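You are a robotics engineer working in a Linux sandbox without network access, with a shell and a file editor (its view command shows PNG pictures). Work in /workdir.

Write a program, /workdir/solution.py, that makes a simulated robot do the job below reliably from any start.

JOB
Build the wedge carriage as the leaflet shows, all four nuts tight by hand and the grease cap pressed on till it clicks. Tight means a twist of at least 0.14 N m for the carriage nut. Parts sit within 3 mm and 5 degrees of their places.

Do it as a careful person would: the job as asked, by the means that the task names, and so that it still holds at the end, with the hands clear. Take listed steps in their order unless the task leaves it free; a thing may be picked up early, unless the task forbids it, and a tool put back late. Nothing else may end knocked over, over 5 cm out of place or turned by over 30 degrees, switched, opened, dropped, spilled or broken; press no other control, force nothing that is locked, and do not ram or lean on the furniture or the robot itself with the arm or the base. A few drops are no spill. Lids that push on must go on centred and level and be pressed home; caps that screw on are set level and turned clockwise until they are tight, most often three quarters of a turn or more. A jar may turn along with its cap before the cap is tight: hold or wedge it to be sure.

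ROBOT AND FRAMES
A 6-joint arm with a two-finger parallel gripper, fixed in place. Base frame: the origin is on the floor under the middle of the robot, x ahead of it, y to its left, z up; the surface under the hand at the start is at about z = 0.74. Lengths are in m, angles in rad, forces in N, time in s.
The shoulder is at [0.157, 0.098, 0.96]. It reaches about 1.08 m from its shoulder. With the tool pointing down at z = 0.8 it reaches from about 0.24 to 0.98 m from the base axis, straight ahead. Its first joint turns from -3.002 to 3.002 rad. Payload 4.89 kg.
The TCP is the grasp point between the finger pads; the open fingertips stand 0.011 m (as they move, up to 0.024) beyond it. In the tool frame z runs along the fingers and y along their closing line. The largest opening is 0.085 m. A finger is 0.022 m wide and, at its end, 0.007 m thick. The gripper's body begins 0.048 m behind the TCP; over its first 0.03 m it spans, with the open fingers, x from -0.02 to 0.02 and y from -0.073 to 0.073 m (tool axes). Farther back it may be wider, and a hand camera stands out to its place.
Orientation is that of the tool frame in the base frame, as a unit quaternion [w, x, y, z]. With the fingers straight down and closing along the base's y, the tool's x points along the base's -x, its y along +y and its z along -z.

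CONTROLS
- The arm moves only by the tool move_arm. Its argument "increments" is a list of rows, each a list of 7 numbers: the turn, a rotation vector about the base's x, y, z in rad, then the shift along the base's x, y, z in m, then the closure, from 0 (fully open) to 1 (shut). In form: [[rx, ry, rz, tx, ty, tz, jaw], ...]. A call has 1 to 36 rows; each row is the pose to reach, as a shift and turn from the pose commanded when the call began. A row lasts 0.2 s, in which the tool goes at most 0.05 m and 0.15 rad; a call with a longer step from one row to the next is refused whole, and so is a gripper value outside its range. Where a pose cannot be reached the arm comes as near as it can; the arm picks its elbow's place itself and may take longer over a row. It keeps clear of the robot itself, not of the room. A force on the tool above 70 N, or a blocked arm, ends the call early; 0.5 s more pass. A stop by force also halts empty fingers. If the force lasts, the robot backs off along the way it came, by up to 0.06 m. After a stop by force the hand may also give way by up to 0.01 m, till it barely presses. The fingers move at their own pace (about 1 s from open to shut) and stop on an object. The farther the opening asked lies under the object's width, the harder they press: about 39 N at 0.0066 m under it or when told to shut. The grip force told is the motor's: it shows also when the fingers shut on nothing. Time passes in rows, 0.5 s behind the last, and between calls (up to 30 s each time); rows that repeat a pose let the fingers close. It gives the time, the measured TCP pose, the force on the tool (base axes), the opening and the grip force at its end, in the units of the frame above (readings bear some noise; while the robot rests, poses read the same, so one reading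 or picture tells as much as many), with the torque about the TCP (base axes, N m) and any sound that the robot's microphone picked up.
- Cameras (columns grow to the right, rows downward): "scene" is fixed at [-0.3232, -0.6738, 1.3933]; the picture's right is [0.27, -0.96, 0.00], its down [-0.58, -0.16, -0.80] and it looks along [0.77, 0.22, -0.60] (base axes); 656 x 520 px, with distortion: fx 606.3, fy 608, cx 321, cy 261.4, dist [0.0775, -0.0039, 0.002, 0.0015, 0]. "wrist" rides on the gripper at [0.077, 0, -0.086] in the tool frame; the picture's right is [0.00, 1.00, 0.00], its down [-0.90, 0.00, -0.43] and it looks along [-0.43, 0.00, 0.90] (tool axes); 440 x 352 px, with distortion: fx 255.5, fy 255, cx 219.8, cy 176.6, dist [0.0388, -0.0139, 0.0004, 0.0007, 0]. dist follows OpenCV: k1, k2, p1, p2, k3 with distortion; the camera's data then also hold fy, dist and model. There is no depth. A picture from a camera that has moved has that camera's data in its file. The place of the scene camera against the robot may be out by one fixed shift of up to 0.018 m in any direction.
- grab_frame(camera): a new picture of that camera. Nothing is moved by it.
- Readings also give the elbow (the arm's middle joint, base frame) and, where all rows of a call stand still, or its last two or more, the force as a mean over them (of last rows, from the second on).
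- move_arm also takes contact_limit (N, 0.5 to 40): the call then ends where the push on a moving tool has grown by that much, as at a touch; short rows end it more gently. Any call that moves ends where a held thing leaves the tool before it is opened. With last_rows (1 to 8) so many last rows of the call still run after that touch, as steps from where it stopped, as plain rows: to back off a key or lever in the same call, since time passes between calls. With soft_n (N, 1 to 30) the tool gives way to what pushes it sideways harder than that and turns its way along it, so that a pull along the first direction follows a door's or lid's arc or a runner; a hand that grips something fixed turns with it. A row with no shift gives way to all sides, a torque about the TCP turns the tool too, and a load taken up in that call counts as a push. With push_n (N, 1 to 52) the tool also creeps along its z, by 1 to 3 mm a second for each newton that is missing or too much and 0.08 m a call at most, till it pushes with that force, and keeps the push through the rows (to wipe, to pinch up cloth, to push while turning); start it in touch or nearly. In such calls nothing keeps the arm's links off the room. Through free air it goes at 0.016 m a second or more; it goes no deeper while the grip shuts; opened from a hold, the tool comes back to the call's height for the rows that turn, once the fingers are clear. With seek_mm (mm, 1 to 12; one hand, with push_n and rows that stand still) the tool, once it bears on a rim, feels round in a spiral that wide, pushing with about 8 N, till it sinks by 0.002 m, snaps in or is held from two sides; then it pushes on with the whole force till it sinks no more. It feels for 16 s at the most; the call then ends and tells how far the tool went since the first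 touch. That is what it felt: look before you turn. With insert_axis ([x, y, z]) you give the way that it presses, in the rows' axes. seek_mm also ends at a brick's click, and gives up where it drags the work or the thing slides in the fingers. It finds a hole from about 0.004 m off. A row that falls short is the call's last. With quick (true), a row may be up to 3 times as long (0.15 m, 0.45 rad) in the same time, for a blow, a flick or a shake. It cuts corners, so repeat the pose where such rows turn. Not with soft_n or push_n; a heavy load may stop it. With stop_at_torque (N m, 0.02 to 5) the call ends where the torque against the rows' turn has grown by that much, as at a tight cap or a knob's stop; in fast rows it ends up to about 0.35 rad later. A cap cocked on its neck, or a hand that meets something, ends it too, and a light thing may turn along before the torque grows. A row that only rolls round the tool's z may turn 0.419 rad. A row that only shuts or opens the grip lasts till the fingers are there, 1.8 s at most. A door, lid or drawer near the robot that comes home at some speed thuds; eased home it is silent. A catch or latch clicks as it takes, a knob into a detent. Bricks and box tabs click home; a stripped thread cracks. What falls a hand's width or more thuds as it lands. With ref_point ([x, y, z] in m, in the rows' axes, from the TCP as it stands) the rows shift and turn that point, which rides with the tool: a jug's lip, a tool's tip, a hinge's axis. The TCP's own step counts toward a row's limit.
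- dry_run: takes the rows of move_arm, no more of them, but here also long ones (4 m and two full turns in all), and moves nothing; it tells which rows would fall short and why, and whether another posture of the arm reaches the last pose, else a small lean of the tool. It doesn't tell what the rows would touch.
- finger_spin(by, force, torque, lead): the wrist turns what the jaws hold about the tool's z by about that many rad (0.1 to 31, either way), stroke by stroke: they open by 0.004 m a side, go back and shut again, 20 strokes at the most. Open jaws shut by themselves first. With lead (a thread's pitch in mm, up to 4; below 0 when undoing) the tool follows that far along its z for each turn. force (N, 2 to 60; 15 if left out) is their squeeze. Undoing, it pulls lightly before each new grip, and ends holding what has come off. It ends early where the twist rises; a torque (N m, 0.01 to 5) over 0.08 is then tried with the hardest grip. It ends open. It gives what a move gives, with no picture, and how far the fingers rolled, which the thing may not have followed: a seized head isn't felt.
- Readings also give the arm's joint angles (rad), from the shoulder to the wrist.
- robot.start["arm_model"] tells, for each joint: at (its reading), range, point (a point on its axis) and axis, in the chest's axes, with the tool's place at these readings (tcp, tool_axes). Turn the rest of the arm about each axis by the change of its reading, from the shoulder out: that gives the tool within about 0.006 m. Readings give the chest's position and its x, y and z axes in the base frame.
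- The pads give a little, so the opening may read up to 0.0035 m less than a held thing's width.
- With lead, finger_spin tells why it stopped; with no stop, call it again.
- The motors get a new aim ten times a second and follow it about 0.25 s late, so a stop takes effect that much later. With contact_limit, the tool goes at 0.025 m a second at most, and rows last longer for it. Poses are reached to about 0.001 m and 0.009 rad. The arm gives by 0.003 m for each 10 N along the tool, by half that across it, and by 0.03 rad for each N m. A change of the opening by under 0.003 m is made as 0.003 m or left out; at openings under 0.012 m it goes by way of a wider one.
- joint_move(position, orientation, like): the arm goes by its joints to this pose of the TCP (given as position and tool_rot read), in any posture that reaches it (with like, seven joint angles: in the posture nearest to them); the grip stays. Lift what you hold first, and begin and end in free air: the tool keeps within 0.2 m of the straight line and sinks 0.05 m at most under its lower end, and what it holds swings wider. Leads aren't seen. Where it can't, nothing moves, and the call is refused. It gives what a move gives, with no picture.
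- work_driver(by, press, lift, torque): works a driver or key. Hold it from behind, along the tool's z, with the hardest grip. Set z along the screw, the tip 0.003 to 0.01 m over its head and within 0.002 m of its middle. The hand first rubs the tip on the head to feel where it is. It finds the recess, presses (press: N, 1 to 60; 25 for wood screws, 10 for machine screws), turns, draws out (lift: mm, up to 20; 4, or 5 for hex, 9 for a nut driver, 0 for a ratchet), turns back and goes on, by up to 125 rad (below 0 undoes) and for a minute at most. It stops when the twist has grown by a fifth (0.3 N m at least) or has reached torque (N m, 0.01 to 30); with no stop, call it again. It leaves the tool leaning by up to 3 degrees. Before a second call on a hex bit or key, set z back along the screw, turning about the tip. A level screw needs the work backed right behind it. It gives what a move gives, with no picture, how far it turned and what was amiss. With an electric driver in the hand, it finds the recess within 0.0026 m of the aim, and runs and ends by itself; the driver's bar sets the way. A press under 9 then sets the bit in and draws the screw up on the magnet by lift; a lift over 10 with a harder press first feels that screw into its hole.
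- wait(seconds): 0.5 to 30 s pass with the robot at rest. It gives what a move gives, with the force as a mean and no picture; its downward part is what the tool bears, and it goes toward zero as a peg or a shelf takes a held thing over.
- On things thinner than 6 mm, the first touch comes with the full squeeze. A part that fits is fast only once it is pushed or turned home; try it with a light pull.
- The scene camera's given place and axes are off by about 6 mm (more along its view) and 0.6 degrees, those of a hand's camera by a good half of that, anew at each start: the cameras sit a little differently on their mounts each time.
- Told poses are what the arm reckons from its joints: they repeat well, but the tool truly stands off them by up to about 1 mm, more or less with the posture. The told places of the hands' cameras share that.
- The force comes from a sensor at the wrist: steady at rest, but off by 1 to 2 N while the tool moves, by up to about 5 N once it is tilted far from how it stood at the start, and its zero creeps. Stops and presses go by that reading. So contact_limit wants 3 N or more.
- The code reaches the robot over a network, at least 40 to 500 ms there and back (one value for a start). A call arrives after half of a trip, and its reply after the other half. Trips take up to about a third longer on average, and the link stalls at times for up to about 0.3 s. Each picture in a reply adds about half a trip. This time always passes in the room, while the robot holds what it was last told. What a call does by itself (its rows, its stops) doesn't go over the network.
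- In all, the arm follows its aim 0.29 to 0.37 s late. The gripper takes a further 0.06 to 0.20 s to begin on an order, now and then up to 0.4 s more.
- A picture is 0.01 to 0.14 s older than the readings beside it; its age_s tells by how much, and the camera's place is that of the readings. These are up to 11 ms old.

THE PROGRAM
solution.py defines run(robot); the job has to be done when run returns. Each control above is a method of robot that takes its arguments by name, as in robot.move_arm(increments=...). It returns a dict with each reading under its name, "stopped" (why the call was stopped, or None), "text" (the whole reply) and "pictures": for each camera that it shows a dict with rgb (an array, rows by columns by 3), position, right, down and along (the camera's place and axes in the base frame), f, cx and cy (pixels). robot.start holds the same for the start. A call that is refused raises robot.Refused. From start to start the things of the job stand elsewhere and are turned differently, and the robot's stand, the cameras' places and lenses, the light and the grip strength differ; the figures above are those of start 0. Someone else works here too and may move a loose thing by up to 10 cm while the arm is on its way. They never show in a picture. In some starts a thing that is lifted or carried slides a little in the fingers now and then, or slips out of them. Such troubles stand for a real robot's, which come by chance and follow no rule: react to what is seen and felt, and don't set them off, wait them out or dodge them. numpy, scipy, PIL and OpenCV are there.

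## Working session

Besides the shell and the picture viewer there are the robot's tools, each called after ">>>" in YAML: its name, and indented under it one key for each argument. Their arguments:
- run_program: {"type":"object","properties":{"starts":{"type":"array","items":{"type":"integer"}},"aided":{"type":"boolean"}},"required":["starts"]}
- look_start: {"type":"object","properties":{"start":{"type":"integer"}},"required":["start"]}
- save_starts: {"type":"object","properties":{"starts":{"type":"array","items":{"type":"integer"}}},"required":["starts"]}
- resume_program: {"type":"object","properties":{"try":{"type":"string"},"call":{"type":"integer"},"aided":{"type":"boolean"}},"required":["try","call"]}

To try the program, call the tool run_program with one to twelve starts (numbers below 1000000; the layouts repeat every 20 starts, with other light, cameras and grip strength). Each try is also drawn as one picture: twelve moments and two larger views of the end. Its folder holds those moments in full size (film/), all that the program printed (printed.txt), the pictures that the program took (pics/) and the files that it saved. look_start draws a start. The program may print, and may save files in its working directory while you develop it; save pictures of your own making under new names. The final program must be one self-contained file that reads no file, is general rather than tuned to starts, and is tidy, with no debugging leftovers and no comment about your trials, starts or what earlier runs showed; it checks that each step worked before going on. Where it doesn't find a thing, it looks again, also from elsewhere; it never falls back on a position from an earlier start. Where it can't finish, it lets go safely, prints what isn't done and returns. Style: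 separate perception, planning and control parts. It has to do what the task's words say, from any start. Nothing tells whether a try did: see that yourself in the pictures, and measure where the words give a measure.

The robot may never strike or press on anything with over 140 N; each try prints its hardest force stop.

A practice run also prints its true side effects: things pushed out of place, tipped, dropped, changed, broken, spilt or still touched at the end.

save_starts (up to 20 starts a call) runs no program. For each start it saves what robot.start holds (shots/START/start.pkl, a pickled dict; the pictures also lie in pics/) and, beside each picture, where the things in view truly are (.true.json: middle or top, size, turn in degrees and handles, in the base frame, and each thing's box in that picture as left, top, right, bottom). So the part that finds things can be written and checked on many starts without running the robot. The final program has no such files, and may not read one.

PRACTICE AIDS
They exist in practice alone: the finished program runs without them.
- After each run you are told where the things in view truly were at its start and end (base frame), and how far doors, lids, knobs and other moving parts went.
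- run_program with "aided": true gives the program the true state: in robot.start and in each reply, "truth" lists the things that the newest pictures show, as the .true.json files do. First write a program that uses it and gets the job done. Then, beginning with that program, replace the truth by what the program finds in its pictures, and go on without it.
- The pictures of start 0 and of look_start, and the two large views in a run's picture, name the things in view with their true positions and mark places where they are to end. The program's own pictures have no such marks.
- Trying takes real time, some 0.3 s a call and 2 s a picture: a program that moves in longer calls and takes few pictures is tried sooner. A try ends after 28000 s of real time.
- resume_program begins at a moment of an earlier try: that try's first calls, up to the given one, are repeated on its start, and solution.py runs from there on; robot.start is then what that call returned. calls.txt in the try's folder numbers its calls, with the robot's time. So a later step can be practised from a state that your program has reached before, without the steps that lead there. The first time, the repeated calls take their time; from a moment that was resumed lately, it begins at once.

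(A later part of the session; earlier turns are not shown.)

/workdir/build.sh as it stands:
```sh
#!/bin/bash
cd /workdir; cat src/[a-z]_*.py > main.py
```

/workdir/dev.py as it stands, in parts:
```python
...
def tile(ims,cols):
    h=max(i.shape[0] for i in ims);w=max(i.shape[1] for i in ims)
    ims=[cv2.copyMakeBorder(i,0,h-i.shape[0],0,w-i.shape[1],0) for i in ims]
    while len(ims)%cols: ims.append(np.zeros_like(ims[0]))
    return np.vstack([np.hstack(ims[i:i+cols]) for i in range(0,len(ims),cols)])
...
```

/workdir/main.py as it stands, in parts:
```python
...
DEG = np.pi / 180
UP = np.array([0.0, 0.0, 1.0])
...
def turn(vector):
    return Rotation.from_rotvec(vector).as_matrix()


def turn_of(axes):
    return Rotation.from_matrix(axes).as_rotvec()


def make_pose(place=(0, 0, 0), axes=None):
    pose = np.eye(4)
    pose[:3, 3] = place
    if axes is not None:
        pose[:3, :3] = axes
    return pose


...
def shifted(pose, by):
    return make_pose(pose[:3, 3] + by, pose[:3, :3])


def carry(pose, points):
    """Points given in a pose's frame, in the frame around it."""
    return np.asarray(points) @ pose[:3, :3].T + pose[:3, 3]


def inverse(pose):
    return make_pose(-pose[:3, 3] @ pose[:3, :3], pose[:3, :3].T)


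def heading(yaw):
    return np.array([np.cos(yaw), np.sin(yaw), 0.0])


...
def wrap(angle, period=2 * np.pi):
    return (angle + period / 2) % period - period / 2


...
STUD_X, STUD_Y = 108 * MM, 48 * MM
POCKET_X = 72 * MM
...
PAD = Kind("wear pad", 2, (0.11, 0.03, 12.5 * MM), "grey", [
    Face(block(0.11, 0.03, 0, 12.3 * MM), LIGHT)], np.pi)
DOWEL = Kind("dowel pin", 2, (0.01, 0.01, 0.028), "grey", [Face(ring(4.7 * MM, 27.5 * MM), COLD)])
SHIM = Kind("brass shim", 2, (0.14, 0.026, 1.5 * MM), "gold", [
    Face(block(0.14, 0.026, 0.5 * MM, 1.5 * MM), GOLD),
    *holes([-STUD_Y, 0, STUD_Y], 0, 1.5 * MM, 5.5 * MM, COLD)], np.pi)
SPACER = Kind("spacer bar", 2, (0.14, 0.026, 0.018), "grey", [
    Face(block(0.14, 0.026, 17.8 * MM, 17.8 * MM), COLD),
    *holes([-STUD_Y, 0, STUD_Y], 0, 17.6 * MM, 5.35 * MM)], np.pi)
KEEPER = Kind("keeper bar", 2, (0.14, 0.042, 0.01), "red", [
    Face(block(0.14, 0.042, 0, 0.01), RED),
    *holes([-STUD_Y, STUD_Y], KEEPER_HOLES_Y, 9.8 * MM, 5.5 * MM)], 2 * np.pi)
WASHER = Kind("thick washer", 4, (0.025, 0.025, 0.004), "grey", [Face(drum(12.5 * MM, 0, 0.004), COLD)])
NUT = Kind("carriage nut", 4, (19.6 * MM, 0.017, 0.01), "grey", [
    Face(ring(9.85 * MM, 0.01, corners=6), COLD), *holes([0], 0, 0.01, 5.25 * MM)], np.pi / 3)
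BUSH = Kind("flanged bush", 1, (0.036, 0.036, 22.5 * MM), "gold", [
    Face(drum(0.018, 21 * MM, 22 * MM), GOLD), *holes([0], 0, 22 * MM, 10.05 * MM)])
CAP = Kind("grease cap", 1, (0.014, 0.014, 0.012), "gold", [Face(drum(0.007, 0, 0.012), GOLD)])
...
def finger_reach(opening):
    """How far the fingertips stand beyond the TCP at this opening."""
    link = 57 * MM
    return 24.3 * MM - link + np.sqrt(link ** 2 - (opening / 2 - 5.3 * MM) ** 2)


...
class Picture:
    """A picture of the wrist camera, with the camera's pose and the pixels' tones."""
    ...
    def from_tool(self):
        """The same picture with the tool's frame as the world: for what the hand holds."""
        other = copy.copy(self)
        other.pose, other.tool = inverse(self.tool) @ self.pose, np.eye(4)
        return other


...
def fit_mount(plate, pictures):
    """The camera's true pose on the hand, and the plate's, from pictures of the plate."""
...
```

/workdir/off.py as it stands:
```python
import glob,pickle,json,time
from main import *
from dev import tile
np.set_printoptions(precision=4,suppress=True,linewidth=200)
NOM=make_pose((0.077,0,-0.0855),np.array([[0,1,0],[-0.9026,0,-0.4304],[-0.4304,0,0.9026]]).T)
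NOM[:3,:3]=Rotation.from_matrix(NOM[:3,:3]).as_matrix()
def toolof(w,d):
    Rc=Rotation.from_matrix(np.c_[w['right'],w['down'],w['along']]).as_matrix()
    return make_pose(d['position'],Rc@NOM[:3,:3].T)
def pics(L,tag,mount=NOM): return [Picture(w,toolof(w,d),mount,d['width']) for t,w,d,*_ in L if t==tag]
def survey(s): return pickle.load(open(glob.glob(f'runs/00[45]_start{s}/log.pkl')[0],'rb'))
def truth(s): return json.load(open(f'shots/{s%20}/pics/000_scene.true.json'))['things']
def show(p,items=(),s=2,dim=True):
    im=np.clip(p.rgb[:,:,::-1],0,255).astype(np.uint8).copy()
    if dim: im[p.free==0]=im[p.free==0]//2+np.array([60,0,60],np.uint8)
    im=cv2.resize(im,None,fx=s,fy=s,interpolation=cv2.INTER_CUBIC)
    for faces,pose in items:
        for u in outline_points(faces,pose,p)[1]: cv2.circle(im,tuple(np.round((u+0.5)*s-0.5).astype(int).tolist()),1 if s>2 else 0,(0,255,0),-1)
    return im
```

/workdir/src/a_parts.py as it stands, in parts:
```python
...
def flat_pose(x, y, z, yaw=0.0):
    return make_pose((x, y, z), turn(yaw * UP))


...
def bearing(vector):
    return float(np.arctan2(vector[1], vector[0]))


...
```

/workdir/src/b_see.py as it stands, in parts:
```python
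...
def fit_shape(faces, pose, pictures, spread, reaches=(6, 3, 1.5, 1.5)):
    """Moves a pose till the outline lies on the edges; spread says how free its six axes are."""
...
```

```bash
cd /workdir && cat meas.py | head -70; cat tmp/mos.py; ls pics | head; cat runs/003_start0/calls.txt | head -20
```

```text
from dev import *
from scipy.optimize import least_squares
from scipy.ndimage import map_coordinates
def seg(a,b,step=0.003,trim=0.002):
    a=np.array(a,float);b=np.array(b,float);return a,b
def line(a,b,n,trim=0.08):
    a=np.array(a,float);b=np.array(b,float);t=np.linspace(trim,1-trim,n)[:,None]
    d=(b-a)/np.linalg.norm(b-a); return a+(b-a)*t,np.tile([d[1],-d[0],0],(n,1))
def circ(x,y,z,r,n=24):
    a=np.arange(n)*2*np.pi/n; N=np.c_[np.cos(a),np.sin(a),0*a]; return np.array([x,y,z])+r*N,N
def poly(pts,z,ns):
    o=[line([*pts[i],z],[*pts[(i+1)%len(pts)],z],ns[i]) for i in range(len(pts)) if ns[i]]
    return np.vstack([a for a,b in o]),np.vstack([b for a,b in o])
def rect(x,y,z,a,b,ns): return poly([(x-a,y-b),(x+a,y-b),(x+a,y+b),(x-a,y+b)],z,ns)
def measure(views,model,par,free,ranges=(5,3,2,1.5,1.5),draw=None,thr=4):
    # model(par)-> list of (P,N,mode) ; mode 'far' : only where the side face is hidden
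    def world(par):
        Rz=Rot.from_euler('z',par['yaw']).as_matrix(); o=model(par)
        return np.vstack([a[0] for a in o])@Rz.T+[par['x'],par['y'],0],np.vstack([a[1] for a in o])@Rz.T,np.concatenate([[a[2]]*len(a[0]) for a in o]),np.concatenate([[i]*len(a[0]) for i,a in enumerate(o)])
    def pj(i,P,par): return proj(views[i],P+[par.get(f'ox{i}',0),par.get(f'oy{i}',0),par.get(f'oz{i}',0)],np.array([par['rx'],par['ry'],par['rz']]),np.array([par['tx'],par['ty'],par['tz']]))
    for rg in ranges:
        P,N,M,G=world(par); obs=[]
        for i,w in enumerate(views):
            uv=pj(i,P,par); T=np.cross([0,0,1],N); t=pj(i,P+1e-4*T,par)-uv; t/=np.linalg.norm(t,axis=1)[:,None]; n=np.c_[t[:,1],-t[:,0]]
            n*=np.sign(((pj(i,P+1e-4*N,par)-uv)*n).sum(1))[:,None]
            facing=((w['position']-P)*N).sum(1)
            ok=(uv[:,0]>8)&(uv[:,0]<432)&(uv[:,1]>8)&(uv[:,1]<300)&((uv[:,1]<212)|(abs(uv[:,0]-220)<80))
            ok&=np.where(M=='far',facing<0,np.where(M=='near',facing>0,True))
            s=np.arange(-rg-1,rg+1.01,0.25); im=w['rgb'].astype(np.float32)
            pr=0
            for k in (-1,0,1):
                q=(uv[:,None]+s[None,:,None]*n[:,None]+k*t[:,None]).astype(np.float32); pr=pr+cv2.remap(im,q[...,0],q[...,1],cv2.INTER_CUBIC)/3
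            g=np.linalg.norm(pr[:,6:]-pr[:,:-6],axis=2); ss=s[3:-3]; j=np.clip(g.argmax(1),1,len(ss)-2); r=np.arange(len(g))
            a,b,c=g[r,j-1],g[r,j],g[r,j+1]; d=ss[j]+0.25*np.clip(0.5*(a-c)/(a-2*b+c-1e-9),-1,1); ok&=(b>thr)&(b>=a)&(b>=c)
            obs.append((ok,(uv+d[:,None]*n)[ok],n[ok]))
        def res(x,split=False):
            p=dict(par); p.update(zip(free,x)); P=world(p)[0]
            r=[((pj(i,P[ok],p)-q)*n).sum(1) for i,(ok,q,n) in enumerate(obs)]
            return r if split else np.concatenate(r+[np.array([p[k]/0.001 for k in free if k[:2] in('ox','oy','oz')])])
        o=least_squares(res,[par[k] for k in free],loss='cauchy',f_scale=0.25 if rg<3 else 1,x_scale=1e-3); par.update(zip(free,o.x))
    r=res(o.x,True); print('med',np.round([np.median(abs(a)) if len(a) else 0 for a in r],2))
    gg=np.concatenate([G[ok] for ok,_,_ in obs]); rr=np.concatenate(r)
    print('grp',[(int(k),int((gg==k).sum()),round(float(np.median(rr[gg==k])),2),round(float(np.median(abs(rr[gg==k]))),2)) for k in np.unique(gg)])
    print({k:round(float(v*1000 if k!='yaw' else np.degrees(v)),2) for k,v in par.items() if k in free})
    if draw:
        P=world(par)[0]; ims=[]
        for i in draw:
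            im=big(views[i],2)
            for u in pj(i,P,par): cv2.circle(im,tuple(np.round(u*2+0.5).astype(int).tolist()),1,(0,255,0),-1)
            ims.append(im)
        cv2.imwrite('tmp/a.png',tile(ims,2))
    return par
if __name__=='__main__':
    L=pickle.load(open('runs/003_start0/log.pkl','rb'))
    V=[l[1] for l in L if l[0]=='plate']
    def plate(p):
        z=p['z']; o=[(*poly([(-p['W'],p['D']),(-p['W'],-p['D']),(p['W'],-p['D']),(p['W'],p['D']),(0.05,p['D']),(-0.05,p['D'])],z,[30,40,30,12,0,12]),'far')]
        o.append((*poly([(-p['lw'],p['D']),(p['lw'],p['D']),(p['lw'],p['ly']),(-p['lw'],p['ly'])],p['lz'],[0,10,20,10]),'far'))
        for s in(-1,1): o.append((*rect(s*p['px'],0,z,p['pw'],p['pl'],[6,20,6,20]),'near'))
        for s in(-1,1): o.append((*circ(s*p['hx'],0,z,p['hr']),'all'))
        o.append((*circ(0,p['by'],p['lz'],p['br'],36),'all'))
        for s in(-1,1):
            for t in (-1,1): o.append((*circ(s*p['sx'],t*p['sy'],p['sz'],p['sr']),'far'))
        return o
    par=dict(x=0.468,y=-0.3826,yaw=np.radians(-133.5),z=0.752,W=0.125,D=0.075,lw=0.046,ly=0.123,lz=0.757,px=0.072,pw=0.0152,pl=0.0555,hx=0.108,hr=0.0052,by=0.1,br=0.014,sx=0.108,sy=0.046,sz=0.795,sr=0.0045,rx=0,ry=0,rz=0,tx=0,ty=0,tz=0)
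    cam=['rx','ry','rz','tx','ty','tz']
    par=measure(V,plate,par,['x','y','yaw','z','lz','sz']+cam,(7,5,3))
    par=measure(V,plate,par,list(par),draw=[1,8,9,14])
    for i in range(len(V)): par.update({f'ox{i}':0,f'oy{i}':0,f'oz{i}':0})
    par=measure(V,plate,par,list(par),(1.5,1.5))
import sys,glob; sys.path.insert(0,'.')
from dev import *
def mosaic(L,res=0.0015):
    c=np.array([x for x in L[-1][3] if x['name']=='carriage plate'][0]['centre']); yaw=-np.pi/4 if c[1]<-0.2 else 0
    ex=np.array([np.sin(yaw),-np.cos(yaw),0]); ey=np.array([np.cos(yaw),np.sin(yaw),0])
    X,Y=np.meshgrid(np.arange(-0.65,0.65,res),np.arange(1.1,0.33,-res)); P=X[...,None]*ex+Y[...,None]*ey+[0,0,0.745]
    out=np.zeros(X.shape+(3,),np.uint8); best=np.full(X.shape,1e9)
    for tag,w,d,t in L:
        if tag!='survey': continue
        uv=proj(w,P).astype(np.float32); dd=P-w['position']; dep=dd@w['along']
        ok=(dep>0.6*np.linalg.norm(dd,axis=2))&(uv[...,0]>1)&(uv[...,0]<438)&(uv[...,1]>1)&((uv[...,1]<214)|((abs(uv[...,0]-220)<80)&(uv[...,1]<340)))
        cost=np.where(ok,np.linalg.norm(dd,axis=2),1e9); m=cost<best; best[m]=cost[m]
        out[m]=cv2.remap(np.ascontiguousarray(w['rgb'][:,:,::-1]),uv[...,0],uv[...,1],cv2.INTER_LINEAR)[m]
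    return out
if __name__=='__main__':
    ims=[]
    for s in sys.argv[1:]:
        im=mosaic(pickle.load(open(glob.glob(f'runs/00[45]_start{s}/log.pkl')[0],'rb'))); cv2.putText(im,s,(5,20),0,0.7,(0,255,255),2); ims.append(im)
    cv2.imwrite('tmp/a.png',tile(ims,2))
1 2.0 s move_arm
2 2.1 s grab_frame
3 5.4 s move_arm
4 5.5 s grab_frame
5 5.8 s grab_frame
6 9.1 s move_arm
7 9.2 s grab_frame
8 11.9 s move_arm
9 12.1 s grab_frame
10 14.7 s move_arm
11 14.9 s grab_frame
12 18.1 s move_arm
13 18.3 s grab_frame
14 18.5 s grab_frame
15 21.8 s move_arm
16 22.0 s grab_frame
17 24.5 s move_arm
18 24.6 s grab_frame
19 27.5 s move_arm
20 30.3 s move_arm
```

```bash
cd /workdir && ./build.sh && cat tmp/t1.py; cat > tmp/t2.py <<'E'
import sys; sys.path.insert(0,'.')
from off import *
L=pickle.load(open('runs/003_start0/log.pkl','rb'))
m=pickle.load(open('tmp/mount0.pkl','rb')); print(m)
mount=m[0] if isinstance(m,(tuple,list)) else m
ims=[]
for tag,kind,p,yaw in (('spacer',SPACER,(0.65,-0.301,0.74),-136+90),('keeper',KEEPER,(0.652,-0.187,0.74),-156+90),('keeper',KEEPER,(0.652,-0.187,0.74),-156-90),('pad',PAD,(0.686,-0.463,0.74),-77+90),('dowel',DOWEL,(0.456,-0.226,0.74),0),('nut',NUT,(0.287,-0.439,0.74),0),('nut',NUT,(0.287,-0.439,0.74),30),('washer',WASHER,(0.264,-0.599,0.762),0),('shim',SHIM,(0.32,-0.695,0.762),45),('cap',CAP,(0.245,-0.735,0.754),0),('bush',BUSH,(0.352,-0.824,0.74),0)):
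    P=pics(L,tag,mount); t=time.time()
    f=fit_shape(kind.faces,flat_pose(*p,yaw*DEG),P,(0.003,0.003,0.002,0,0,0.1 if kind.period else 0))
    print(tag,f.pose[:3,3],round(bearing(f.pose[:,0])/DEG,2),round(f.match,2),round(f.worst,2),round(f.seen,2),round(time.time()-t,2))
    for q in P:
        g=fit_shape(kind.faces,f.pose,[q],(0.003,0.003,0,0,0,0.1 if kind.period else 0),(3,1.5,1.5))
        print('    ',(g.pose[:2,3]-f.pose[:2,3])*1000,round((bearing(g.pose[:,0])-bearing(f.pose[:,0]))/DEG,2),round(g.match,2),round(g.worst,2),round(g.seen,2))
    ims.append(show(P[3],[(kind.faces,f.pose)],1))
cv2.imwrite('tmp/a.png',tile(ims,4))
E
python tmp/t2.py
```

```text
import sys; sys.path.insert(0,'.')
from off import *
L=pickle.load(open('runs/003_start0/log.pkl','rb'))
P=pics(L,'plate'); t=time.time()
m,pl,q=fit_mount(flat_pose(0.47,-0.381,0.74,-132*DEG),P); print(m[:3,3],pl[:3,3],bearing(pl[:,0])/DEG,q,time.time()-t)
for sub in ([0,1,3,14,15,16],[0,1,2,3,13,15],[0,1,2,3]):
    Q=pics(L,'plate'); m2,pl2,q=fit_mount(flat_pose(0.47,-0.381,0.74,-132*DEG),[Q[i] for i in sub]); print((m2-m)[:3,3]*1000,turn_of(m2[:3,:3]@m[:3,:3].T)*1000,pl2[:3,3],q)
pickle.dump(m,open('tmp/mount0.pkl','wb'))
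J=pics(L,'jaw',m)
cv2.imwrite('tmp/a.png',tile([show(J[i],[(PLATE.faces,pl)],1.5) for i in (7,1,2,3,5,6)],3))
[[-0.0023 -0.9011 -0.4337  0.0795]
 [ 1.     -0.0033  0.0016 -0.0009]
 [-0.0028 -0.4337  0.9011 -0.0906]
 [ 0.      0.      0.      1.    ]]
spacer [ 0.6494 -0.3004  0.7396] -46.28 0.99 0.88 0.93 0.05
     [0.1169 0.0847] -0.04 0.99 0.93 1.0
     [0.0851 0.0075] -0.01 0.99 0.87 1.0
     [ 0.0621 -0.1747] 0.02 0.99 0.85 0.77
     [-0.1498  0.1089] 0.04 0.98 0.88 1.0
keeper [ 0.6516 -0.1863  0.7392] -66.06 0.72 0.0 0.94 0.05
     [-0.2436 -0.2644] 0.03 0.84 0.0 1.0
     [-0.0309 -0.0544] -0.02 0.83 0.0 1.0
     [0.1362 0.0405] 0.03 0.78 0.0 0.8
     [-0.4817  0.0014] -0.21 0.63 0.0 1.0
keeper [ 0.6516 -0.1863  0.7392] 113.99 0.87 0.87 0.92 0.05
     [-0.1972 -0.2335] -0.01 0.99 0.87 1.0
     [-0.0258 -0.0322] -0.05 0.97 0.94 1.0
     [0.1613 0.0409] -0.0 0.99 0.9 0.75
     [-0.4888  0.0295] -0.2 0.78 0.76 1.0
pad [ 0.6857 -0.4633  0.7396] 12.88 0.99 0.99 0.99 0.04
     [ 0.0753 -0.0251] 0.0 1.0 1.0 1.0
     [-0.084  0.274] 0.02 1.0 1.0 1.0
     [-0.0476 -0.0926] -0.0 0.98 0.98 1.0
     [0.0366 0.0356] -0.02 0.99 0.99 0.98
dowel [ 0.4561 -0.2252  0.7396] 0.0 0.93 0.93 1.0 0.02
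     [ 0.182  -0.0219] 0.0 1.0 1.0 1.0
     [-0.0965 -0.1463] 0.0 0.87 0.87 1.0
     [0.051  0.1447] 0.0 1.0 1.0 1.0
     [-0.0855 -0.3112] 0.0 0.88 0.88 1.0
nut [ 0.2873 -0.4387  0.7407] 15.8 0.99 0.98 1.0 0.02
     [0.1239 0.1041] 0.7 1.0 1.0 1.0
     [-0.03   -0.1105] 0.82 1.0 1.0 1.0
     [-0.0149  0.0702] 0.52 0.99 0.98 1.0
     [-0.0305 -0.1863] 0.42 1.0 1.0 1.0
nut [ 0.2873 -0.4387  0.7407] 17.29 0.99 0.99 1.0 0.03
     [0.1323 0.091 ] -0.2 1.0 1.0 1.0
     [-0.0288 -0.1186] -0.02 1.0 1.0 1.0
     [-0.0118  0.0602] -0.68 1.0 1.0 1.0
     [-0.0327 -0.1887] -0.48 1.0 1.0 1.0
washer [ 0.2638 -0.599   0.761 ] 0.0 0.96 0.96 1.0 0.02
     [-0.0918  0.2268] 0.0 0.86 0.86 1.0
     [-0.1237  0.1191] 0.0 0.9 0.9 1.0
     [-0.0262 -0.0629] 0.0 1.0 1.0 1.0
     [ 0.3992 -0.0955] 0.0 0.96 0.96 1.0
shim [ 0.3203 -0.6946  0.7619] 44.93 0.75 0.36 0.95 0.05
     [ 0.0244 -0.0294] -0.03 0.84 0.44 1.0
     [-0.0777 -0.1279] -0.03 0.77 0.29 1.0
     [0.0151 0.0684] -0.0 0.85 0.35 1.0
     [0.1595 0.0966] 0.28 0.54 0.31 0.81
cap [ 0.245 -0.735  0.754] 0.0 0.0 0.0 1.0 0.02
     [0. 0.] 0.0 0.0 0.0 1.0
     [0. 0.] 0.0 0.0 0.0 1.0
     [0. 0.] 0.0 0.0 0.0 1.0
     [0. 0.] 0.0 0.0 0.0 1.0
bush [ 0.3522 -0.8239  0.7399] 0.0 0.68 0.61 1.0 0.03
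     [-0.0119  0.0046] 0.0 0.78 0.66 1.0
     [-0.0944 -0.0371] 0.0 0.77 0.66 1.0
     [0.1053 0.0701] 0.0 0.68 0.58 1.0
     [-0.7213 -0.4234] 0.0 0.62 0.51 1.0
```

View /workdir/tmp/a.png

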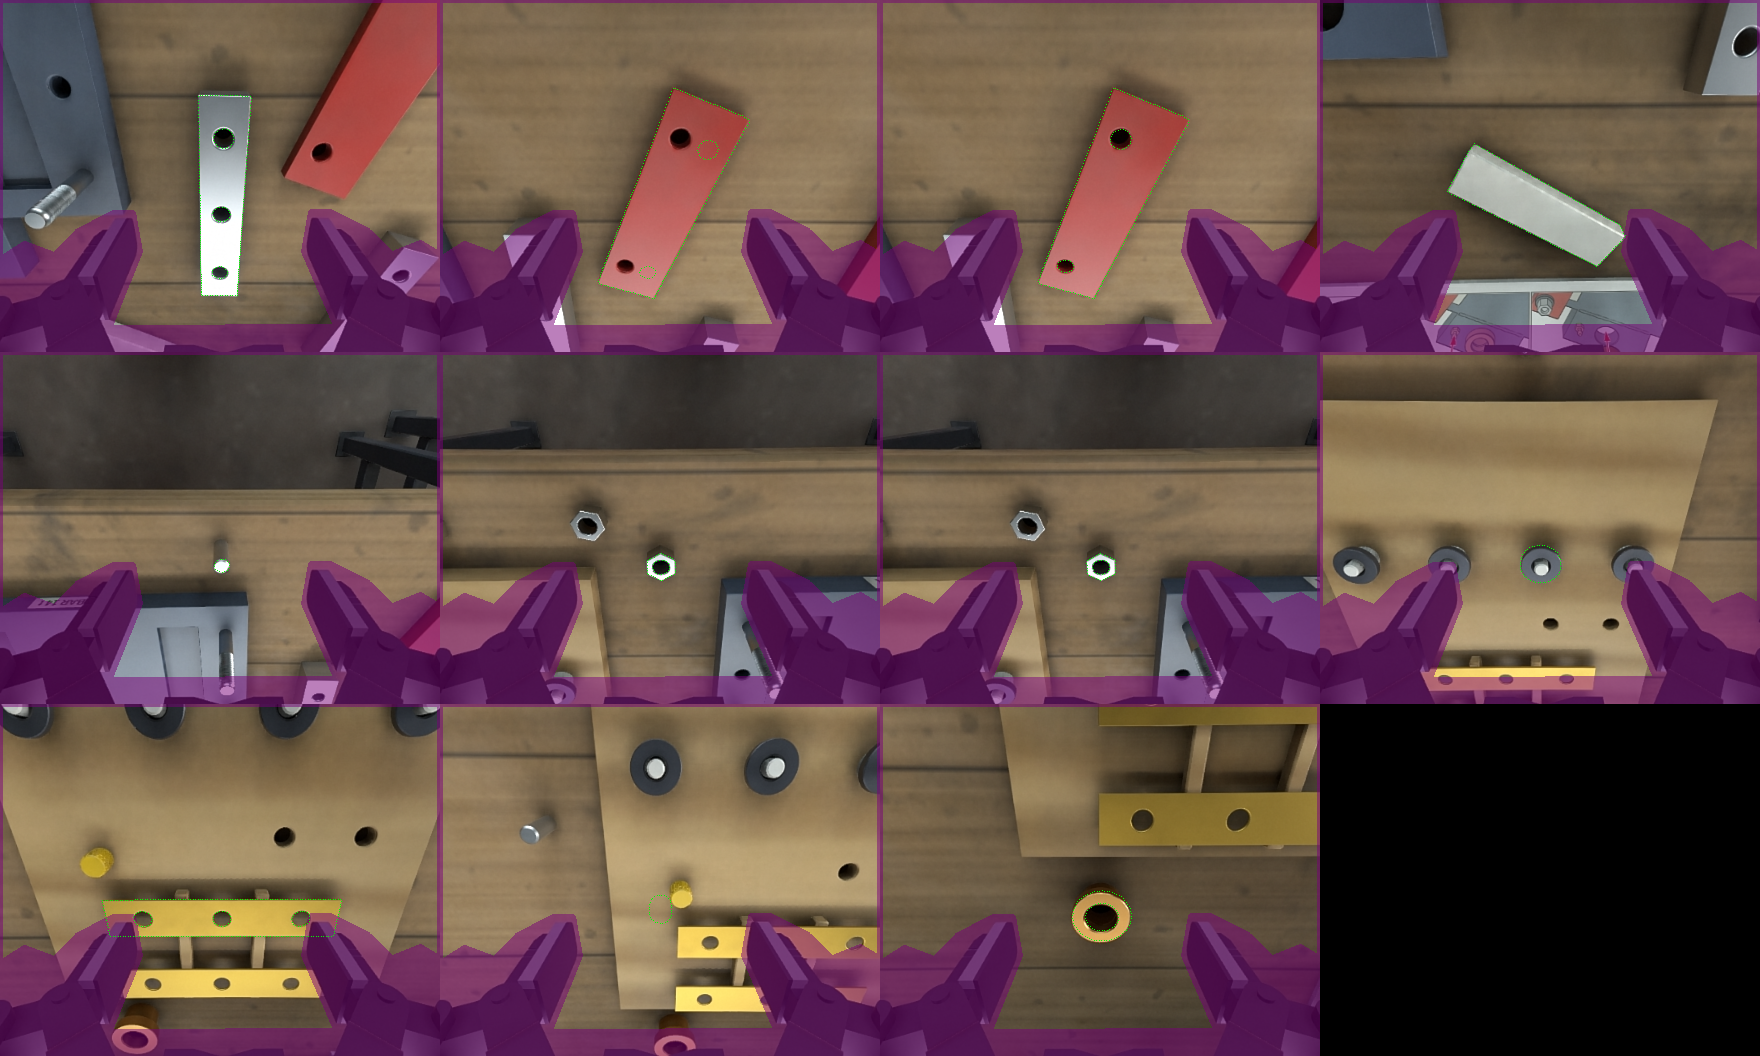

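```bash
cd /workdir && python -c "
import pickle,numpy as np
for s in (0,5,14):
    d=pickle.load(open(f'shots/{s}/start.pkl','rb'))
    print([k for k in d]); 
    for j in d['arm_model']['joints'] if 'joints' in d['arm_model'] else [d['arm_model']]: print(j)
    print({k:v for k,v in d['arm_model'].items() if k!='joints'} if 'joints' in d['arm_model'] else '')
    print(d['position'],d['tool_rot'],d['joint angles'],d['chest position'])
" | cut -c1-900
python - <<'E'
import pickle
L=pickle.load(open('/workdir/runs/003_start0/log.pkl','rb'))
print(L[3][2])
E
```

```text
['stopped', 'text', 'time', 'position', 'tool_rot', 'contact_force', 'moment', 'width', 'finger_force', 'joint angles', 'elbow', 'chest position', 'chest axes', 'pictures', 'arm_model']
{'at': [-0.78103, 0.03962, 0.0, 1.88024, 1.91951, 1.5708, -0.78121], 'range': [[-2.96706, 2.96706], [-1.65806, 1.95477], [0.0, 0.0], [0.03491, 2.86234], [-1.15192, 4.76475], [-2.96706, 2.96706], [-3.05433, 3.05433]], 'point': [[0.06, 0.0, 0.0], [0.1571, 0.098, 0.0], [0.1571, 0.098, 0.0], [0.0769, -0.0069, 0.4247], [0.3385, -0.2662, 0.2906], [0.4279, -0.176, 0.2906], [0.4989, -0.2464, 0.1906]], 'axis': [[0.0, 0.0, 1.0], [0.704, 0.7102, 0.0], [0.0, 0.0, 0.0], [0.704, 0.7102, 0.0], [-0.704, -0.7102, 0.0], [-0.7102, 0.704, 0.0003], [-0.0002, 0.0002, -1.0]], 'slides': [False, False, False, False, False, False, False], 'tcp': [0.4989, -0.2463, 0.0485], 'tool_axes': [[-1.0, -0.0003, 0.0002], [-0.0003, 1.0, 0.0002], [-0.0002, 0.0002, -1.0]]}

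[0.4987, -0.2464, 1.0085] [0.0, 0.0, 1.0, 0.0] [-0.78, 0.04, 0.0, 1.88, 1.92, 1.571, -0.782] [-0.0002, -0.0001, 0.9601]
['stopped', 'text', 'time', 'position', 'tool_rot', 'contact_force', 'moment', 'width', 'finger_force', 'joint angles', 'elbow', 'chest position', 'chest axes', 'pictures', 'arm_model']
{'at': [-1.52088, 0.17017, 0.0, 1.727, 1.89892, 1.56923, -1.51826], 'range': [[-2.96706, 2.96706], [-1.65806, 1.95477], [0.0, 0.0], [0.03491, 2.86234], [-1.15192, 4.76475], [-2.96706, 2.96706], [-3.05433, 3.05433]], 'point': [[0.06, 0.0, 0.0], [0.1978, 0.0069, 0.0], [0.1978, 0.0069, 0.0], [0.0706, -0.0715, 0.4189], [0.0891, -0.4424, 0.2932], [0.216, -0.436, 0.2932], [0.2211, -0.5361, 0.1934]], 'axis': [[0.0, 0.0, 1.0], [0.9988, 0.05, 0.0], [0.0, 0.0, 0.0], [0.9988, 0.05, 0.0], [-0.9988, -0.05, 0.0], [-0.05, 0.9988, -0.0018], [0.0017, -0.0017, -1.0]], 'slides': [False, False, False, False, False, False, False], 'tcp': [0.2214, -0.5363, 0.0513], 'tool_axes': [[-1.0, 0.0026, -0.0017], [0.0026, 1.0, -0.0017], [0.0017, -0.0017, -1.0]]}

[0.2214, -0.5362, 1.0113] [0.001, 0.002, 1.0, -0.001] [-1.52, 0.169, 0.0, 1.726, 1.899, 1.569, -1.518] [-0.0001, -0.0, 0.9601]
['stopped', 'text', 'time', 'position', 'tool_rot', 'contact_force', 'moment', 'width', 'finger_force', 'joint angles', 'elbow', 'chest position', 'chest axes', 'pictures', 'arm_model']
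{'at': [-0.95347, 0.15394, 0.0, 1.72683, 1.88024, 1.5708, -0.9533], 'range': [[-2.96706, 2.96706], [-1.65806, 1.95477], [0.0, 0.0], [0.03491, 2.86234], [-1.15192, 4.76475], [-2.96706, 2.96706], [-3.05433, 3.05433]], 'point': [[0.06, 0.0, 0.0], [0.1725, 0.0799, 0.0], [0.1725, 0.0799, 0.0], [0.1035, -0.0491, 0.42], [0.3196, -0.3535, 0.3004], [0.4231, -0.28, 0.3004], [0.481, -0.3615, 0.2003]], 'axis': [[0.0, 0.0, 1.0], [0.8154, 0.5789, 0.0], [0.0, 0.0, 0.0], [0.8154, 0.5789, 0.0], [-0.8154, -0.5789, 0.0], [-0.5789, 0.8154, 0.0006], [-0.0004, 0.0005, -1.0]], 'slides': [False, False, False, False, False, False, False], 'tcp': [0.4809, -0.3614, 0.0582], 'tool_axes': [[-1.0, 0.0001, 0.0004], [0.0001, 1.0, 0.0005], [-0.0004, 0.0005, -1.0]]}

[0.4809, -0.3614, 1.0184] [0.0, 0.0, 1.0, 0.0] [-0.953, 0.154, 0.0, 1.726, 1.88, 1.571, -0.953] [0.0, 0.0, 0.9601]
{'stopped': None, 'text': "time: 9.1\nposition: [0.4859, -0.4, 0.9297]\ntool_rot: [-0.002, 0.924, 0.383, -0.001]\ncontact_force: [-0.4, 0.3, -0.1]\nmoment: [-0.04, -0.04, 0.01]\nwidth: 0.0851\nfinger_force: 0.2\njoint angles: [-0.984, 0.307, 0.0, 1.778, 2.082, 1.571, 1.37]\nelbow: [0.1371, -0.1029, 1.365]\njoints allow a turn about the tool's z of: [1.571, -4.363]\nchest position: [-0.0002, -0.0001, 0.9601]\nchest axes: [[1.0, 0.0, 0.0], [0.0, 1.0, 0.0], [0.0, 0.0, 1.0]]", 'time': 9.1, 'position': [0.4859, -0.4, 0.9297], 'tool_rot': [-0.002, 0.924, 0.383, -0.001], 'contact_force': [-0.4, 0.3, -0.1], 'moment': [-0.04, -0.04, 0.01], 'width': 0.0851, 'finger_force': 0.2, 'joint angles': [-0.984, 0.307, 0.0, 1.778, 2.082, 1.571, 1.37], 'elbow': [0.1371, -0.1029, 1.365], "joints allow a turn about the tool's z of": [1.571, -4.363], 'chest position': [-0.0002, -0.0001, 0.9601], 'chest axes': [[1.0, 0.0, 0.0], [0.0, 1.0, 0.0], [0.0, 0.0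, 1.0]]}
```

```bash
cd /workdir && cat > src/d_plan.py <<'E'


# ======================================================================================
# Planning
# ======================================================================================

ARM_AXIS = np.array([0.06, 0.0, 0.96])
ARM_LENGTH, WRIST_ASIDE, WRIST_OUT, WRIST_BACK = 0.817, 0.1335, 0.1, 0.242
ROLL_LIMIT = 3.0
POINTING_DOWN = np.diag([-1.0, 1.0, -1.0])


def tool_axes(yaw, lean=(0, 0, 0)):
    """The tool pointing down, its camera behind it as seen along the yaw, and then leant."""
    return turn(lean) @ turn(yaw * UP) @ POINTING_DOWN


def posture(tool):
    """For a tool pose: the length that the arm has to spare, its first and its last joint."""
    wrist = tool[:3, 3] - WRIST_BACK * tool[:3, 2] - ARM_AXIS
    swing = bearing(wrist) - np.arcsin(min(1.0, WRIST_ASIDE / np.hypot(*wrist[:2])))
    outward = np.cross(tool[:3, 2], heading(swing + np.pi / 2))
    outward /= np.linalg.norm(outward)
    forearm_end = wrist - WRIST_OUT * outward
    spare = ARM_LENGTH - np.hypot(forearm_end @ heading(swing), forearm_end[2])
    return spare, swing, np.arctan2(outward @ tool[:3, 1], -outward @ tool[:3, 0])


def lean_and_yaw(tool):
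    """The inverse of tool_axes, with the yaw counted on as the last joint has it."""
    axis = np.cross(-UP, tool[:3, 2])
    lean = axis * np.arctan2(np.linalg.norm(axis), -tool[2, 2]) / (np.linalg.norm(axis) + 1e-12)
    _, swing, roll = posture(tool)
    return lean, swing - roll + wrap(bearing(-turn(-lean) @ tool[:3, 0]) - swing + roll)


def path(start, end, stride=0.045):
    """Poses from one to the other: round the arm's axis, and never through the last joint's stop."""
    def numbers(tool):
        lean, yaw = lean_and_yaw(tool)
        place = tool[:3, 3] - ARM_AXIS
        return np.r_[np.hypot(*place[:2]), bearing(place), place[2], lean, yaw]

    first, change = numbers(start), numbers(end) - numbers(start)
    length = np.linalg.norm(change[:3] * (1, max(first[0], first[0] + change[0]), 1))
    turning = np.linalg.norm(change[3:6]) + abs(change[6])
    count = int(max(length / stride, turning / 0.14)) + 1
    steps = (first + change * (k + 1) / count for k in range(count))
    return [make_pose(ARM_AXIS + n[0] * heading(n[1]) + n[2] * UP, tool_axes(n[6], n[3:6])) for n in steps]
E
cat > src/e_arm.py <<'E'


# ======================================================================================
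# Control
# ======================================================================================

FULL_OPENING = 0.085
TOLD_MOUNT = make_pose((0.077, 0, -0.0855), Rotation.from_matrix(
    np.array([[0, 1, 0], [-0.9026, 0, -0.4304], [-0.4304, 0, 0.9026]]).T).as_matrix())


class Arm:
    """The robot's controls, in terms of poses."""

    def __init__(self, robot):
        self.robot = robot
        self.reading = robot.start
        self.opening = self.width
        self.mount = TOLD_MOUNT

    @property
    def pose(self):
        w, x, y, z = self.reading["tool_rot"]
        return make_pose(self.reading["position"], Rotation.from_quat([x, y, z, w]).as_matrix())

    @property
    def width(self):
        return self.reading["width"]

    @property
    def force(self):
        return np.array(self.reading["contact_force"])

    def follow(self, poses, start=None, **options):
        """Goes through poses; tells why it was stopped, if it was."""
        start = self.pose if start is None else start
        closure = float(np.clip(1 - self.opening / FULL_OPENING, 0, 1))
        for first in range(0, len(poses), 36):
            rows = [[*turn_of(p[:3, :3] @ start[:3, :3].T).tolist(), *(p - start)[:3, 3].tolist(), closure]
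                    for p in poses[first:first + 36]]
            self.reading = self.robot.move_arm(increments=rows, **options)
            start = poses[first + len(rows) - 1]
            if self.reading["stopped"]:
                break
        return self.reading["stopped"]

    def go(self, pose, stride=0.045, **options):
        return self.follow(path(self.pose, pose, stride), **options)

    def grip(self, opening):
        self.opening = opening
        self.follow([self.pose])

    def look(self):
        shot = self.robot.grab_frame(camera="wrist")["pictures"]["wrist"]
        camera = Rotation.from_matrix(np.c_[shot["right"], shot["down"], shot["along"]]).as_matrix()
        tool = make_pose(self.reading["position"], camera @ TOLD_MOUNT[:3, :3].T)
        return Picture(shot, tool, self.mount, self.width)
E
./build.sh
cat > x1.py <<'E'
from main import *
import pickle
np.set_printoptions(precision=4,suppress=True,linewidth=200)
class DArm(Arm):
    log=[]
    def look(s,tag=''):
        p=Arm.look(s); s.log.append((tag,p)); return p
    def say(s,tag,goal=None):
        r=s.reading; e='' if goal is None else f"err {np.round((s.pose-goal)[:3,3]*1000,2)} {np.round(turn_of(s.pose[:3,:3]@goal[:3,:3].T)*1000,1)}"
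        extra=[l for l in r['text'].split('\n') if not l.startswith(('time','position','tool_rot','contact_force','moment','width','finger_force','joint','elbow','chest','truth'))]
        print(tag,'p',r['position'],'F',r['contact_force'],'M',r['moment'],'w',r['width'],r['finger_force'],e,extra)
def calib(a,plate):
    c=carry(plate,(0,0.02,0.015)); b=bearing(c-ARM_AXIS); P=[]
    for h,dy,pitch,roll,side in ((0.17,0,0,0,0),(0.17,-1.4,0,0,0),(0.09,-1.4,0,0,0.06),(0.09,0,0,0,-0.06),(0.15,0,0,0.5,0),(0.15,0,0,-0.5,0),(0.15,0,0.45,0,0),(0.15,0,-0.3,0,0),(0.09,0,0,0,0.06),(0.09,1.4,0,0,-0.06),(0.17,1.4,0,0,0),(0.17,2.6,0,0,0)):
        y=b+dy; R=tool_axes(y,-heading(y+np.pi/2)*pitch+heading(y)*roll)
        a.go(make_pose(c-R[:,2]*h+side*heading(y+np.pi/2),R)); P.append(a.look('cal'))
    a.mount,plate,q=fit_mount(plate,P); print('mount',a.mount[:3,3],'plate',plate[:3,3],bearing(plate[:,0])/DEG,q)
    return plate
def nearest_yaw(a,yaw,period,place):
    b=bearing(np.asarray(place)-ARM_AXIS)-0.2
    return b+wrap(yaw-b,period)
def pick(a,kind,pose,width,tipz,period=np.pi,yaw=None,squeeze=0.007):
    yaw=nearest_yaw(a,bearing(pose[:,0]),period,pose[:3,3]) if yaw is None else yaw
    top=pose[:3,3]+UP*kind.height
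    a.go(make_pose(np.r_[a.pose[:2,3],0.87],a.pose[:3,:3]))
    a.opening=0.085; a.go(make_pose(np.r_[top[:2],0.87],tool_axes(yaw))); P=[a.look('pre')]
    a.go(make_pose(top+UP*0.04+0.04*heading(yaw),tool_axes(yaw))); P.append(a.look('pre'))
    a.go(make_pose(top+UP*0.04,tool_axes(yaw))); P.append(a.look('pre'))
    f=fit_shape(kind.faces,pose,P,(0.003,0.003,0.0005,0,0,0.1 if kind.period else 0)); pose=f.pose
    print(kind.name,pose[:3,3],round(f.match,2),round(f.worst,2))
    if kind.period: yaw=yaw+wrap(bearing(pose[:,0])-yaw,min(period,np.pi))
    g=make_pose(pose[:3,3]+UP*(tipz+finger_reach(width)),tool_axes(yaw))
    a.opening=width+0.012; a.go(shifted(g,UP*0.025)); a.say('hover',shifted(g,UP*0.025))
    a.go(g,contact_limit=8); a.say('down',g); a.go(g); a.say('down2',g)
    a.grip(width-squeeze); a.say('grip',g); held=inverse(a.pose)@pose; a.look('grip')
    a.go(shifted(g,UP*0.03),0.01); a.go(make_pose(np.r_[g[:2,3],0.87],g[:3,:3])); a.say('lifted')
    p=a.look('held').from_tool(); f=fit_shape(kind.faces,held,[p],(0.003,0.001,0.0005,0.01,0.03,0.01 if kind.period else 0))
    print('in hand',(f.pose-held)[:3,3]*1000,turn_of(f.pose[:3,:3]@held[:3,:3].T)*1000,held[:3,3]*1000,round(f.match,2),round(f.seen,2))
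    a.log[-1]=('held',p,kind,f.pose)
    held[1,3]=0
    return held
def place(a,kind,held,goal,period,above,limit=10):
    yaw=nearest_yaw(a,bearing(-(goal@inverse(held))[:,0]),period,goal[:3,3])
    g=make_pose((0,0,0),tool_axes(yaw)); g[:3,3]=goal[:3,3]-g[:3,:3]@held[:3,3]
    a.go(make_pose(np.r_[g[:2,3],0.87],g[:3,:3])); a.look('over')
    h=shifted(g,UP*above); a.go(h); a.say('hov',h); a.go(h); a.say('hov',h); a.look('hov')
    a.go(shifted(g,-UP*0.004),0.003,contact_limit=limit); a.say('touch',g); a.look('touch')
    return g
E
cat > solution.py <<'E'
import sys; sys.path.insert(0,'/workdir')
from x1 import *
def run(robot):
    a=DArm(robot)
    try:
        plate=calib(a,flat_pose(0.468,-0.3826,0.74,-133.5*DEG))
        pickle.dump((a.mount,plate),open('/workdir/tmp/cal.pkl','wb'))
        for s,p,yaw in ((-1,(0.686,-0.463,0.74),13),(1,(0.905,-0.262,0.74),-55)):
            held=pick(a,PAD,flat_pose(*p,yaw*DEG),0.03,0.006)
            g=place(a,PAD,held,plate@flat_pose(s*POCKET_X,0,0.010,np.pi/2),np.pi,0.010)
            a.grip(0.038); a.say('open',g); a.go(shifted(a.pose,UP*0.06)); a.look('after')
        for s,p in ((-1,(0.456,-0.226,0.74)),(1,(0.16,-0.749,0.74))):
            held=pick(a,DOWEL,flat_pose(*p),0.01,0.016,yaw=-0.8)
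            g=place(a,DOWEL,held,plate@flat_pose(s*STUD_X,0,0.003,0),np.pi,0.016)
            a.follow([a.pose]*3,push_n=20,seek_mm=2); a.say('seek',g); a.look('seek')
            a.grip(0.016); a.say('open',g); a.go(shifted(a.pose,UP*0.06)); a.look('after')
    finally:
        pickle.dump(a.log,open('log.pkl','wb'))
E
```

```text
(no output)
```

>>> run_program:
  starts: [0]
  aided: false

```text
start 0: the program ran to its end; ended at 154 s after 128 calls; force stops 0; side effects: none; picture: runs/006_start0/film.png
truly, at the start (base frame, m): carriage plate middle [0.486, -0.4, 0.769], turned -134.0 degrees; wear pad middle [0.686, -0.463, 0.746], turned -77.0 degrees; dowel pin middle [0.456, -0.226, 0.754], turned -49.0 degrees; brass shim middle [0.32, -0.695, 0.763], turned -45.0 degrees; spacer bar middle [0.65, -0.301, 0.749], turned -136.0 degrees; keeper bar middle [0.652, -0.187, 0.745], turned -156.0 degrees; thick washer middle [0.303, -0.559, 0.764], turned -135.0 degrees; thick washer middle [0.264, -0.599, 0.764], turned -135.0 degrees; wear pad middle [0.905, -0.262, 0.746], turned -145.0 degrees; dowel pin middle [0.16, -0.749, 0.754], turned 44.0 degrees; brass shim middle [0.359, -0.733, 0.763], turned -45.0 degrees; spacer bar middle [0.793, -0.292, 0.749], turned 27.0 degrees; keeper bar middle [0.783, -0.094, 0.745], turned 37.0 degrees; thick washer middle [0.224, -0.639, 0.764], turned -135.0 degrees; thick washer middle [0.185, -0.678, 0.764], turned -135.0 degrees; flanged bush middle [0.352, -0.824, 0.751], turned 110.0 degrees
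truly, at the end (base frame, m): carriage plate middle [0.486, -0.4, 0.769], turned -134.0 degrees; wear pad middle [0.517, -0.331, 0.757], turned -134.0 degrees; dowel pin middle [0.542, -0.305, 0.762], turned -6.0 degrees; brass shim middle [0.32, -0.695, 0.763], turned -45.0 degrees; spacer bar middle [0.65, -0.301, 0.749], turned -136.0 degrees; keeper bar middle [0.652, -0.187, 0.745], turned -156.0 degrees; thick washer middle [0.303, -0.559, 0.764], turned -135.0 degrees; thick washer middle [0.264, -0.599, 0.764], turned -135.0 degrees; wear pad middle [0.418, -0.435, 0.757], turned -134.0 degrees; dowel pin middle [0.393, -0.462, 0.762], turned 90.0 degrees; brass shim middle [0.359, -0.733, 0.763], turned -45.0 degrees; spacer bar middle [0.793, -0.292, 0.749], turned 27.0 degrees; keeper bar middle [0.783, -0.094, 0.745], turned 37.0 degrees; thick washer middle [0.224, -0.639, 0.764], turned -135.0 degrees; thick washer middle [0.185, -0.678, 0.764], turned -135.0 degrees; flanged bush middle [0.352, -0.824, 0.751], turned 110.0 degrees
he tool changed by as much as was asked; the commanded pose now lies on the row's line, as far along as the tool got"]
seek p [0.541, -0.3049, 0.7867] F [0.6, -0.8, 1.4] M [-0.01, 0.01, 0.04] w 0.0101 34.6 err [-0.58 -0.31  2.35] [ -1.9 -22.    1.5] ['mean force: [-1.09, 0.38, 10.2]', 'the tool went since the first touch: [-0.0004, 0.0004, -0.0079]', 'stopped in row 3: it sank and bears again, or is held from two sides; the commanded pose is now the measured one']
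open p [0.541, -0.3048, 0.7867] F [0.1, 0.2, 1.0] M [-0.01, 0.02, 0.01] w 0.0156 0.0 err [-0.58 -0.21  2.35] [ -1.9 -22.    1.5] ['mean force: [0.25, 0.01, 1.06]']
dowel pin [ 0.1595 -0.7482  0.74  ] 0.92 0.92
hover p [0.1593, -0.7481, 0.8048] F [-0.6, 0.1, -0.6] M [-0.01, -0.06, 0.0] w 0.022 0.1 err [-0.19  0.07 -0.52] [ 2.9 -3.4  0.7] []
down p [0.1593, -0.7482, 0.7808] F [-1.1, 0.2, -0.2] M [-0.03, -0.14, 0.01] w 0.022 0.0 err [-0.19 -0.03  0.48] [ 0.5  6.3 -1.1] []
down2 p [0.1596, -0.7482, 0.7798] F [-1.1, 1.0, 0.4] M [-0.13, -0.13, 0.01] w 0.022 0.1 err [ 0.11 -0.03 -0.52] [-6.  -4.   0.7] []
grip p [0.1597, -0.7483, 0.7799] F [-1.0, 0.7, 0.6] M [-0.09, -0.12, 0.01] w 0.0101 34.9 err [ 0.21 -0.13 -0.42] [-6.  -4.  -1.1] ['mean force: [-1.0, 0.87, 0.42]']
lifted p [0.1596, -0.7482, 0.8705] F [-1.3, -0.1, -0.5] M [0.04, -0.17, 0.0] w 0.0101 35.2  []
in hand [-0.3061 -0.0799 -0.0217] [ 0.0188 -6.6297  0.    ] [ 0.5261 -0.0071 39.8742] 1.0 0.33
hov p [0.3937, -0.4619, 0.8003] F [-1.2, 0.5, 0.1] M [-0.08, -0.16, 0.02] w 0.0101 34.9 err [ 0.24 -0.63  0.56] [-4.   8.  -2.5] []
hov p [0.3931, -0.4615, 0.7993] F [-1.7, 0.0, 0.1] M [0.01, -0.23, 0.01] w 0.0101 34.8 err [-0.36 -0.23 -0.44] [ 0.  -6.   5.5] []
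touch p [0.3929, -0.4615, 0.7945] F [-0.4, -0.3, 0.7] M [0.07, 0.02, 0.02] w 0.0101 35.1 err [-0.56 -0.23 10.76] [ 2.  -6.   5.5] ["stopped in row 5: the force on the tool changed by as much as was asked; the commanded pose now lies on the row's line, as far along as the tool got"]
seek p [0.3921, -0.4615, 0.7868] F [-1.0, 0.0, 1.5] M [-0.05, -0.19, 0.01] w 0.0101 34.3 err [-1.36 -0.23  3.06] [  2.1 -12.    5.5] ['mean force: [-1.11, 0.62, 10.03]', 'the tool went since the first touch: [-0.0007, 0.0001, -0.0076]', 'stopped in row 3: it sank and bears again, or is held from two sides; the commanded pose is now the measured one']
open p [0.3921, -0.4615, 0.7868] F [-1.1, 0.2, -0.2] M [-0.01, -0.14, 0.01] w 0.0156 0.0 err [-1.36 -0.23  3.06] [  2.1 -12.    5.5] ['mean force: [-1.16, -0.06, -0.27]']
```

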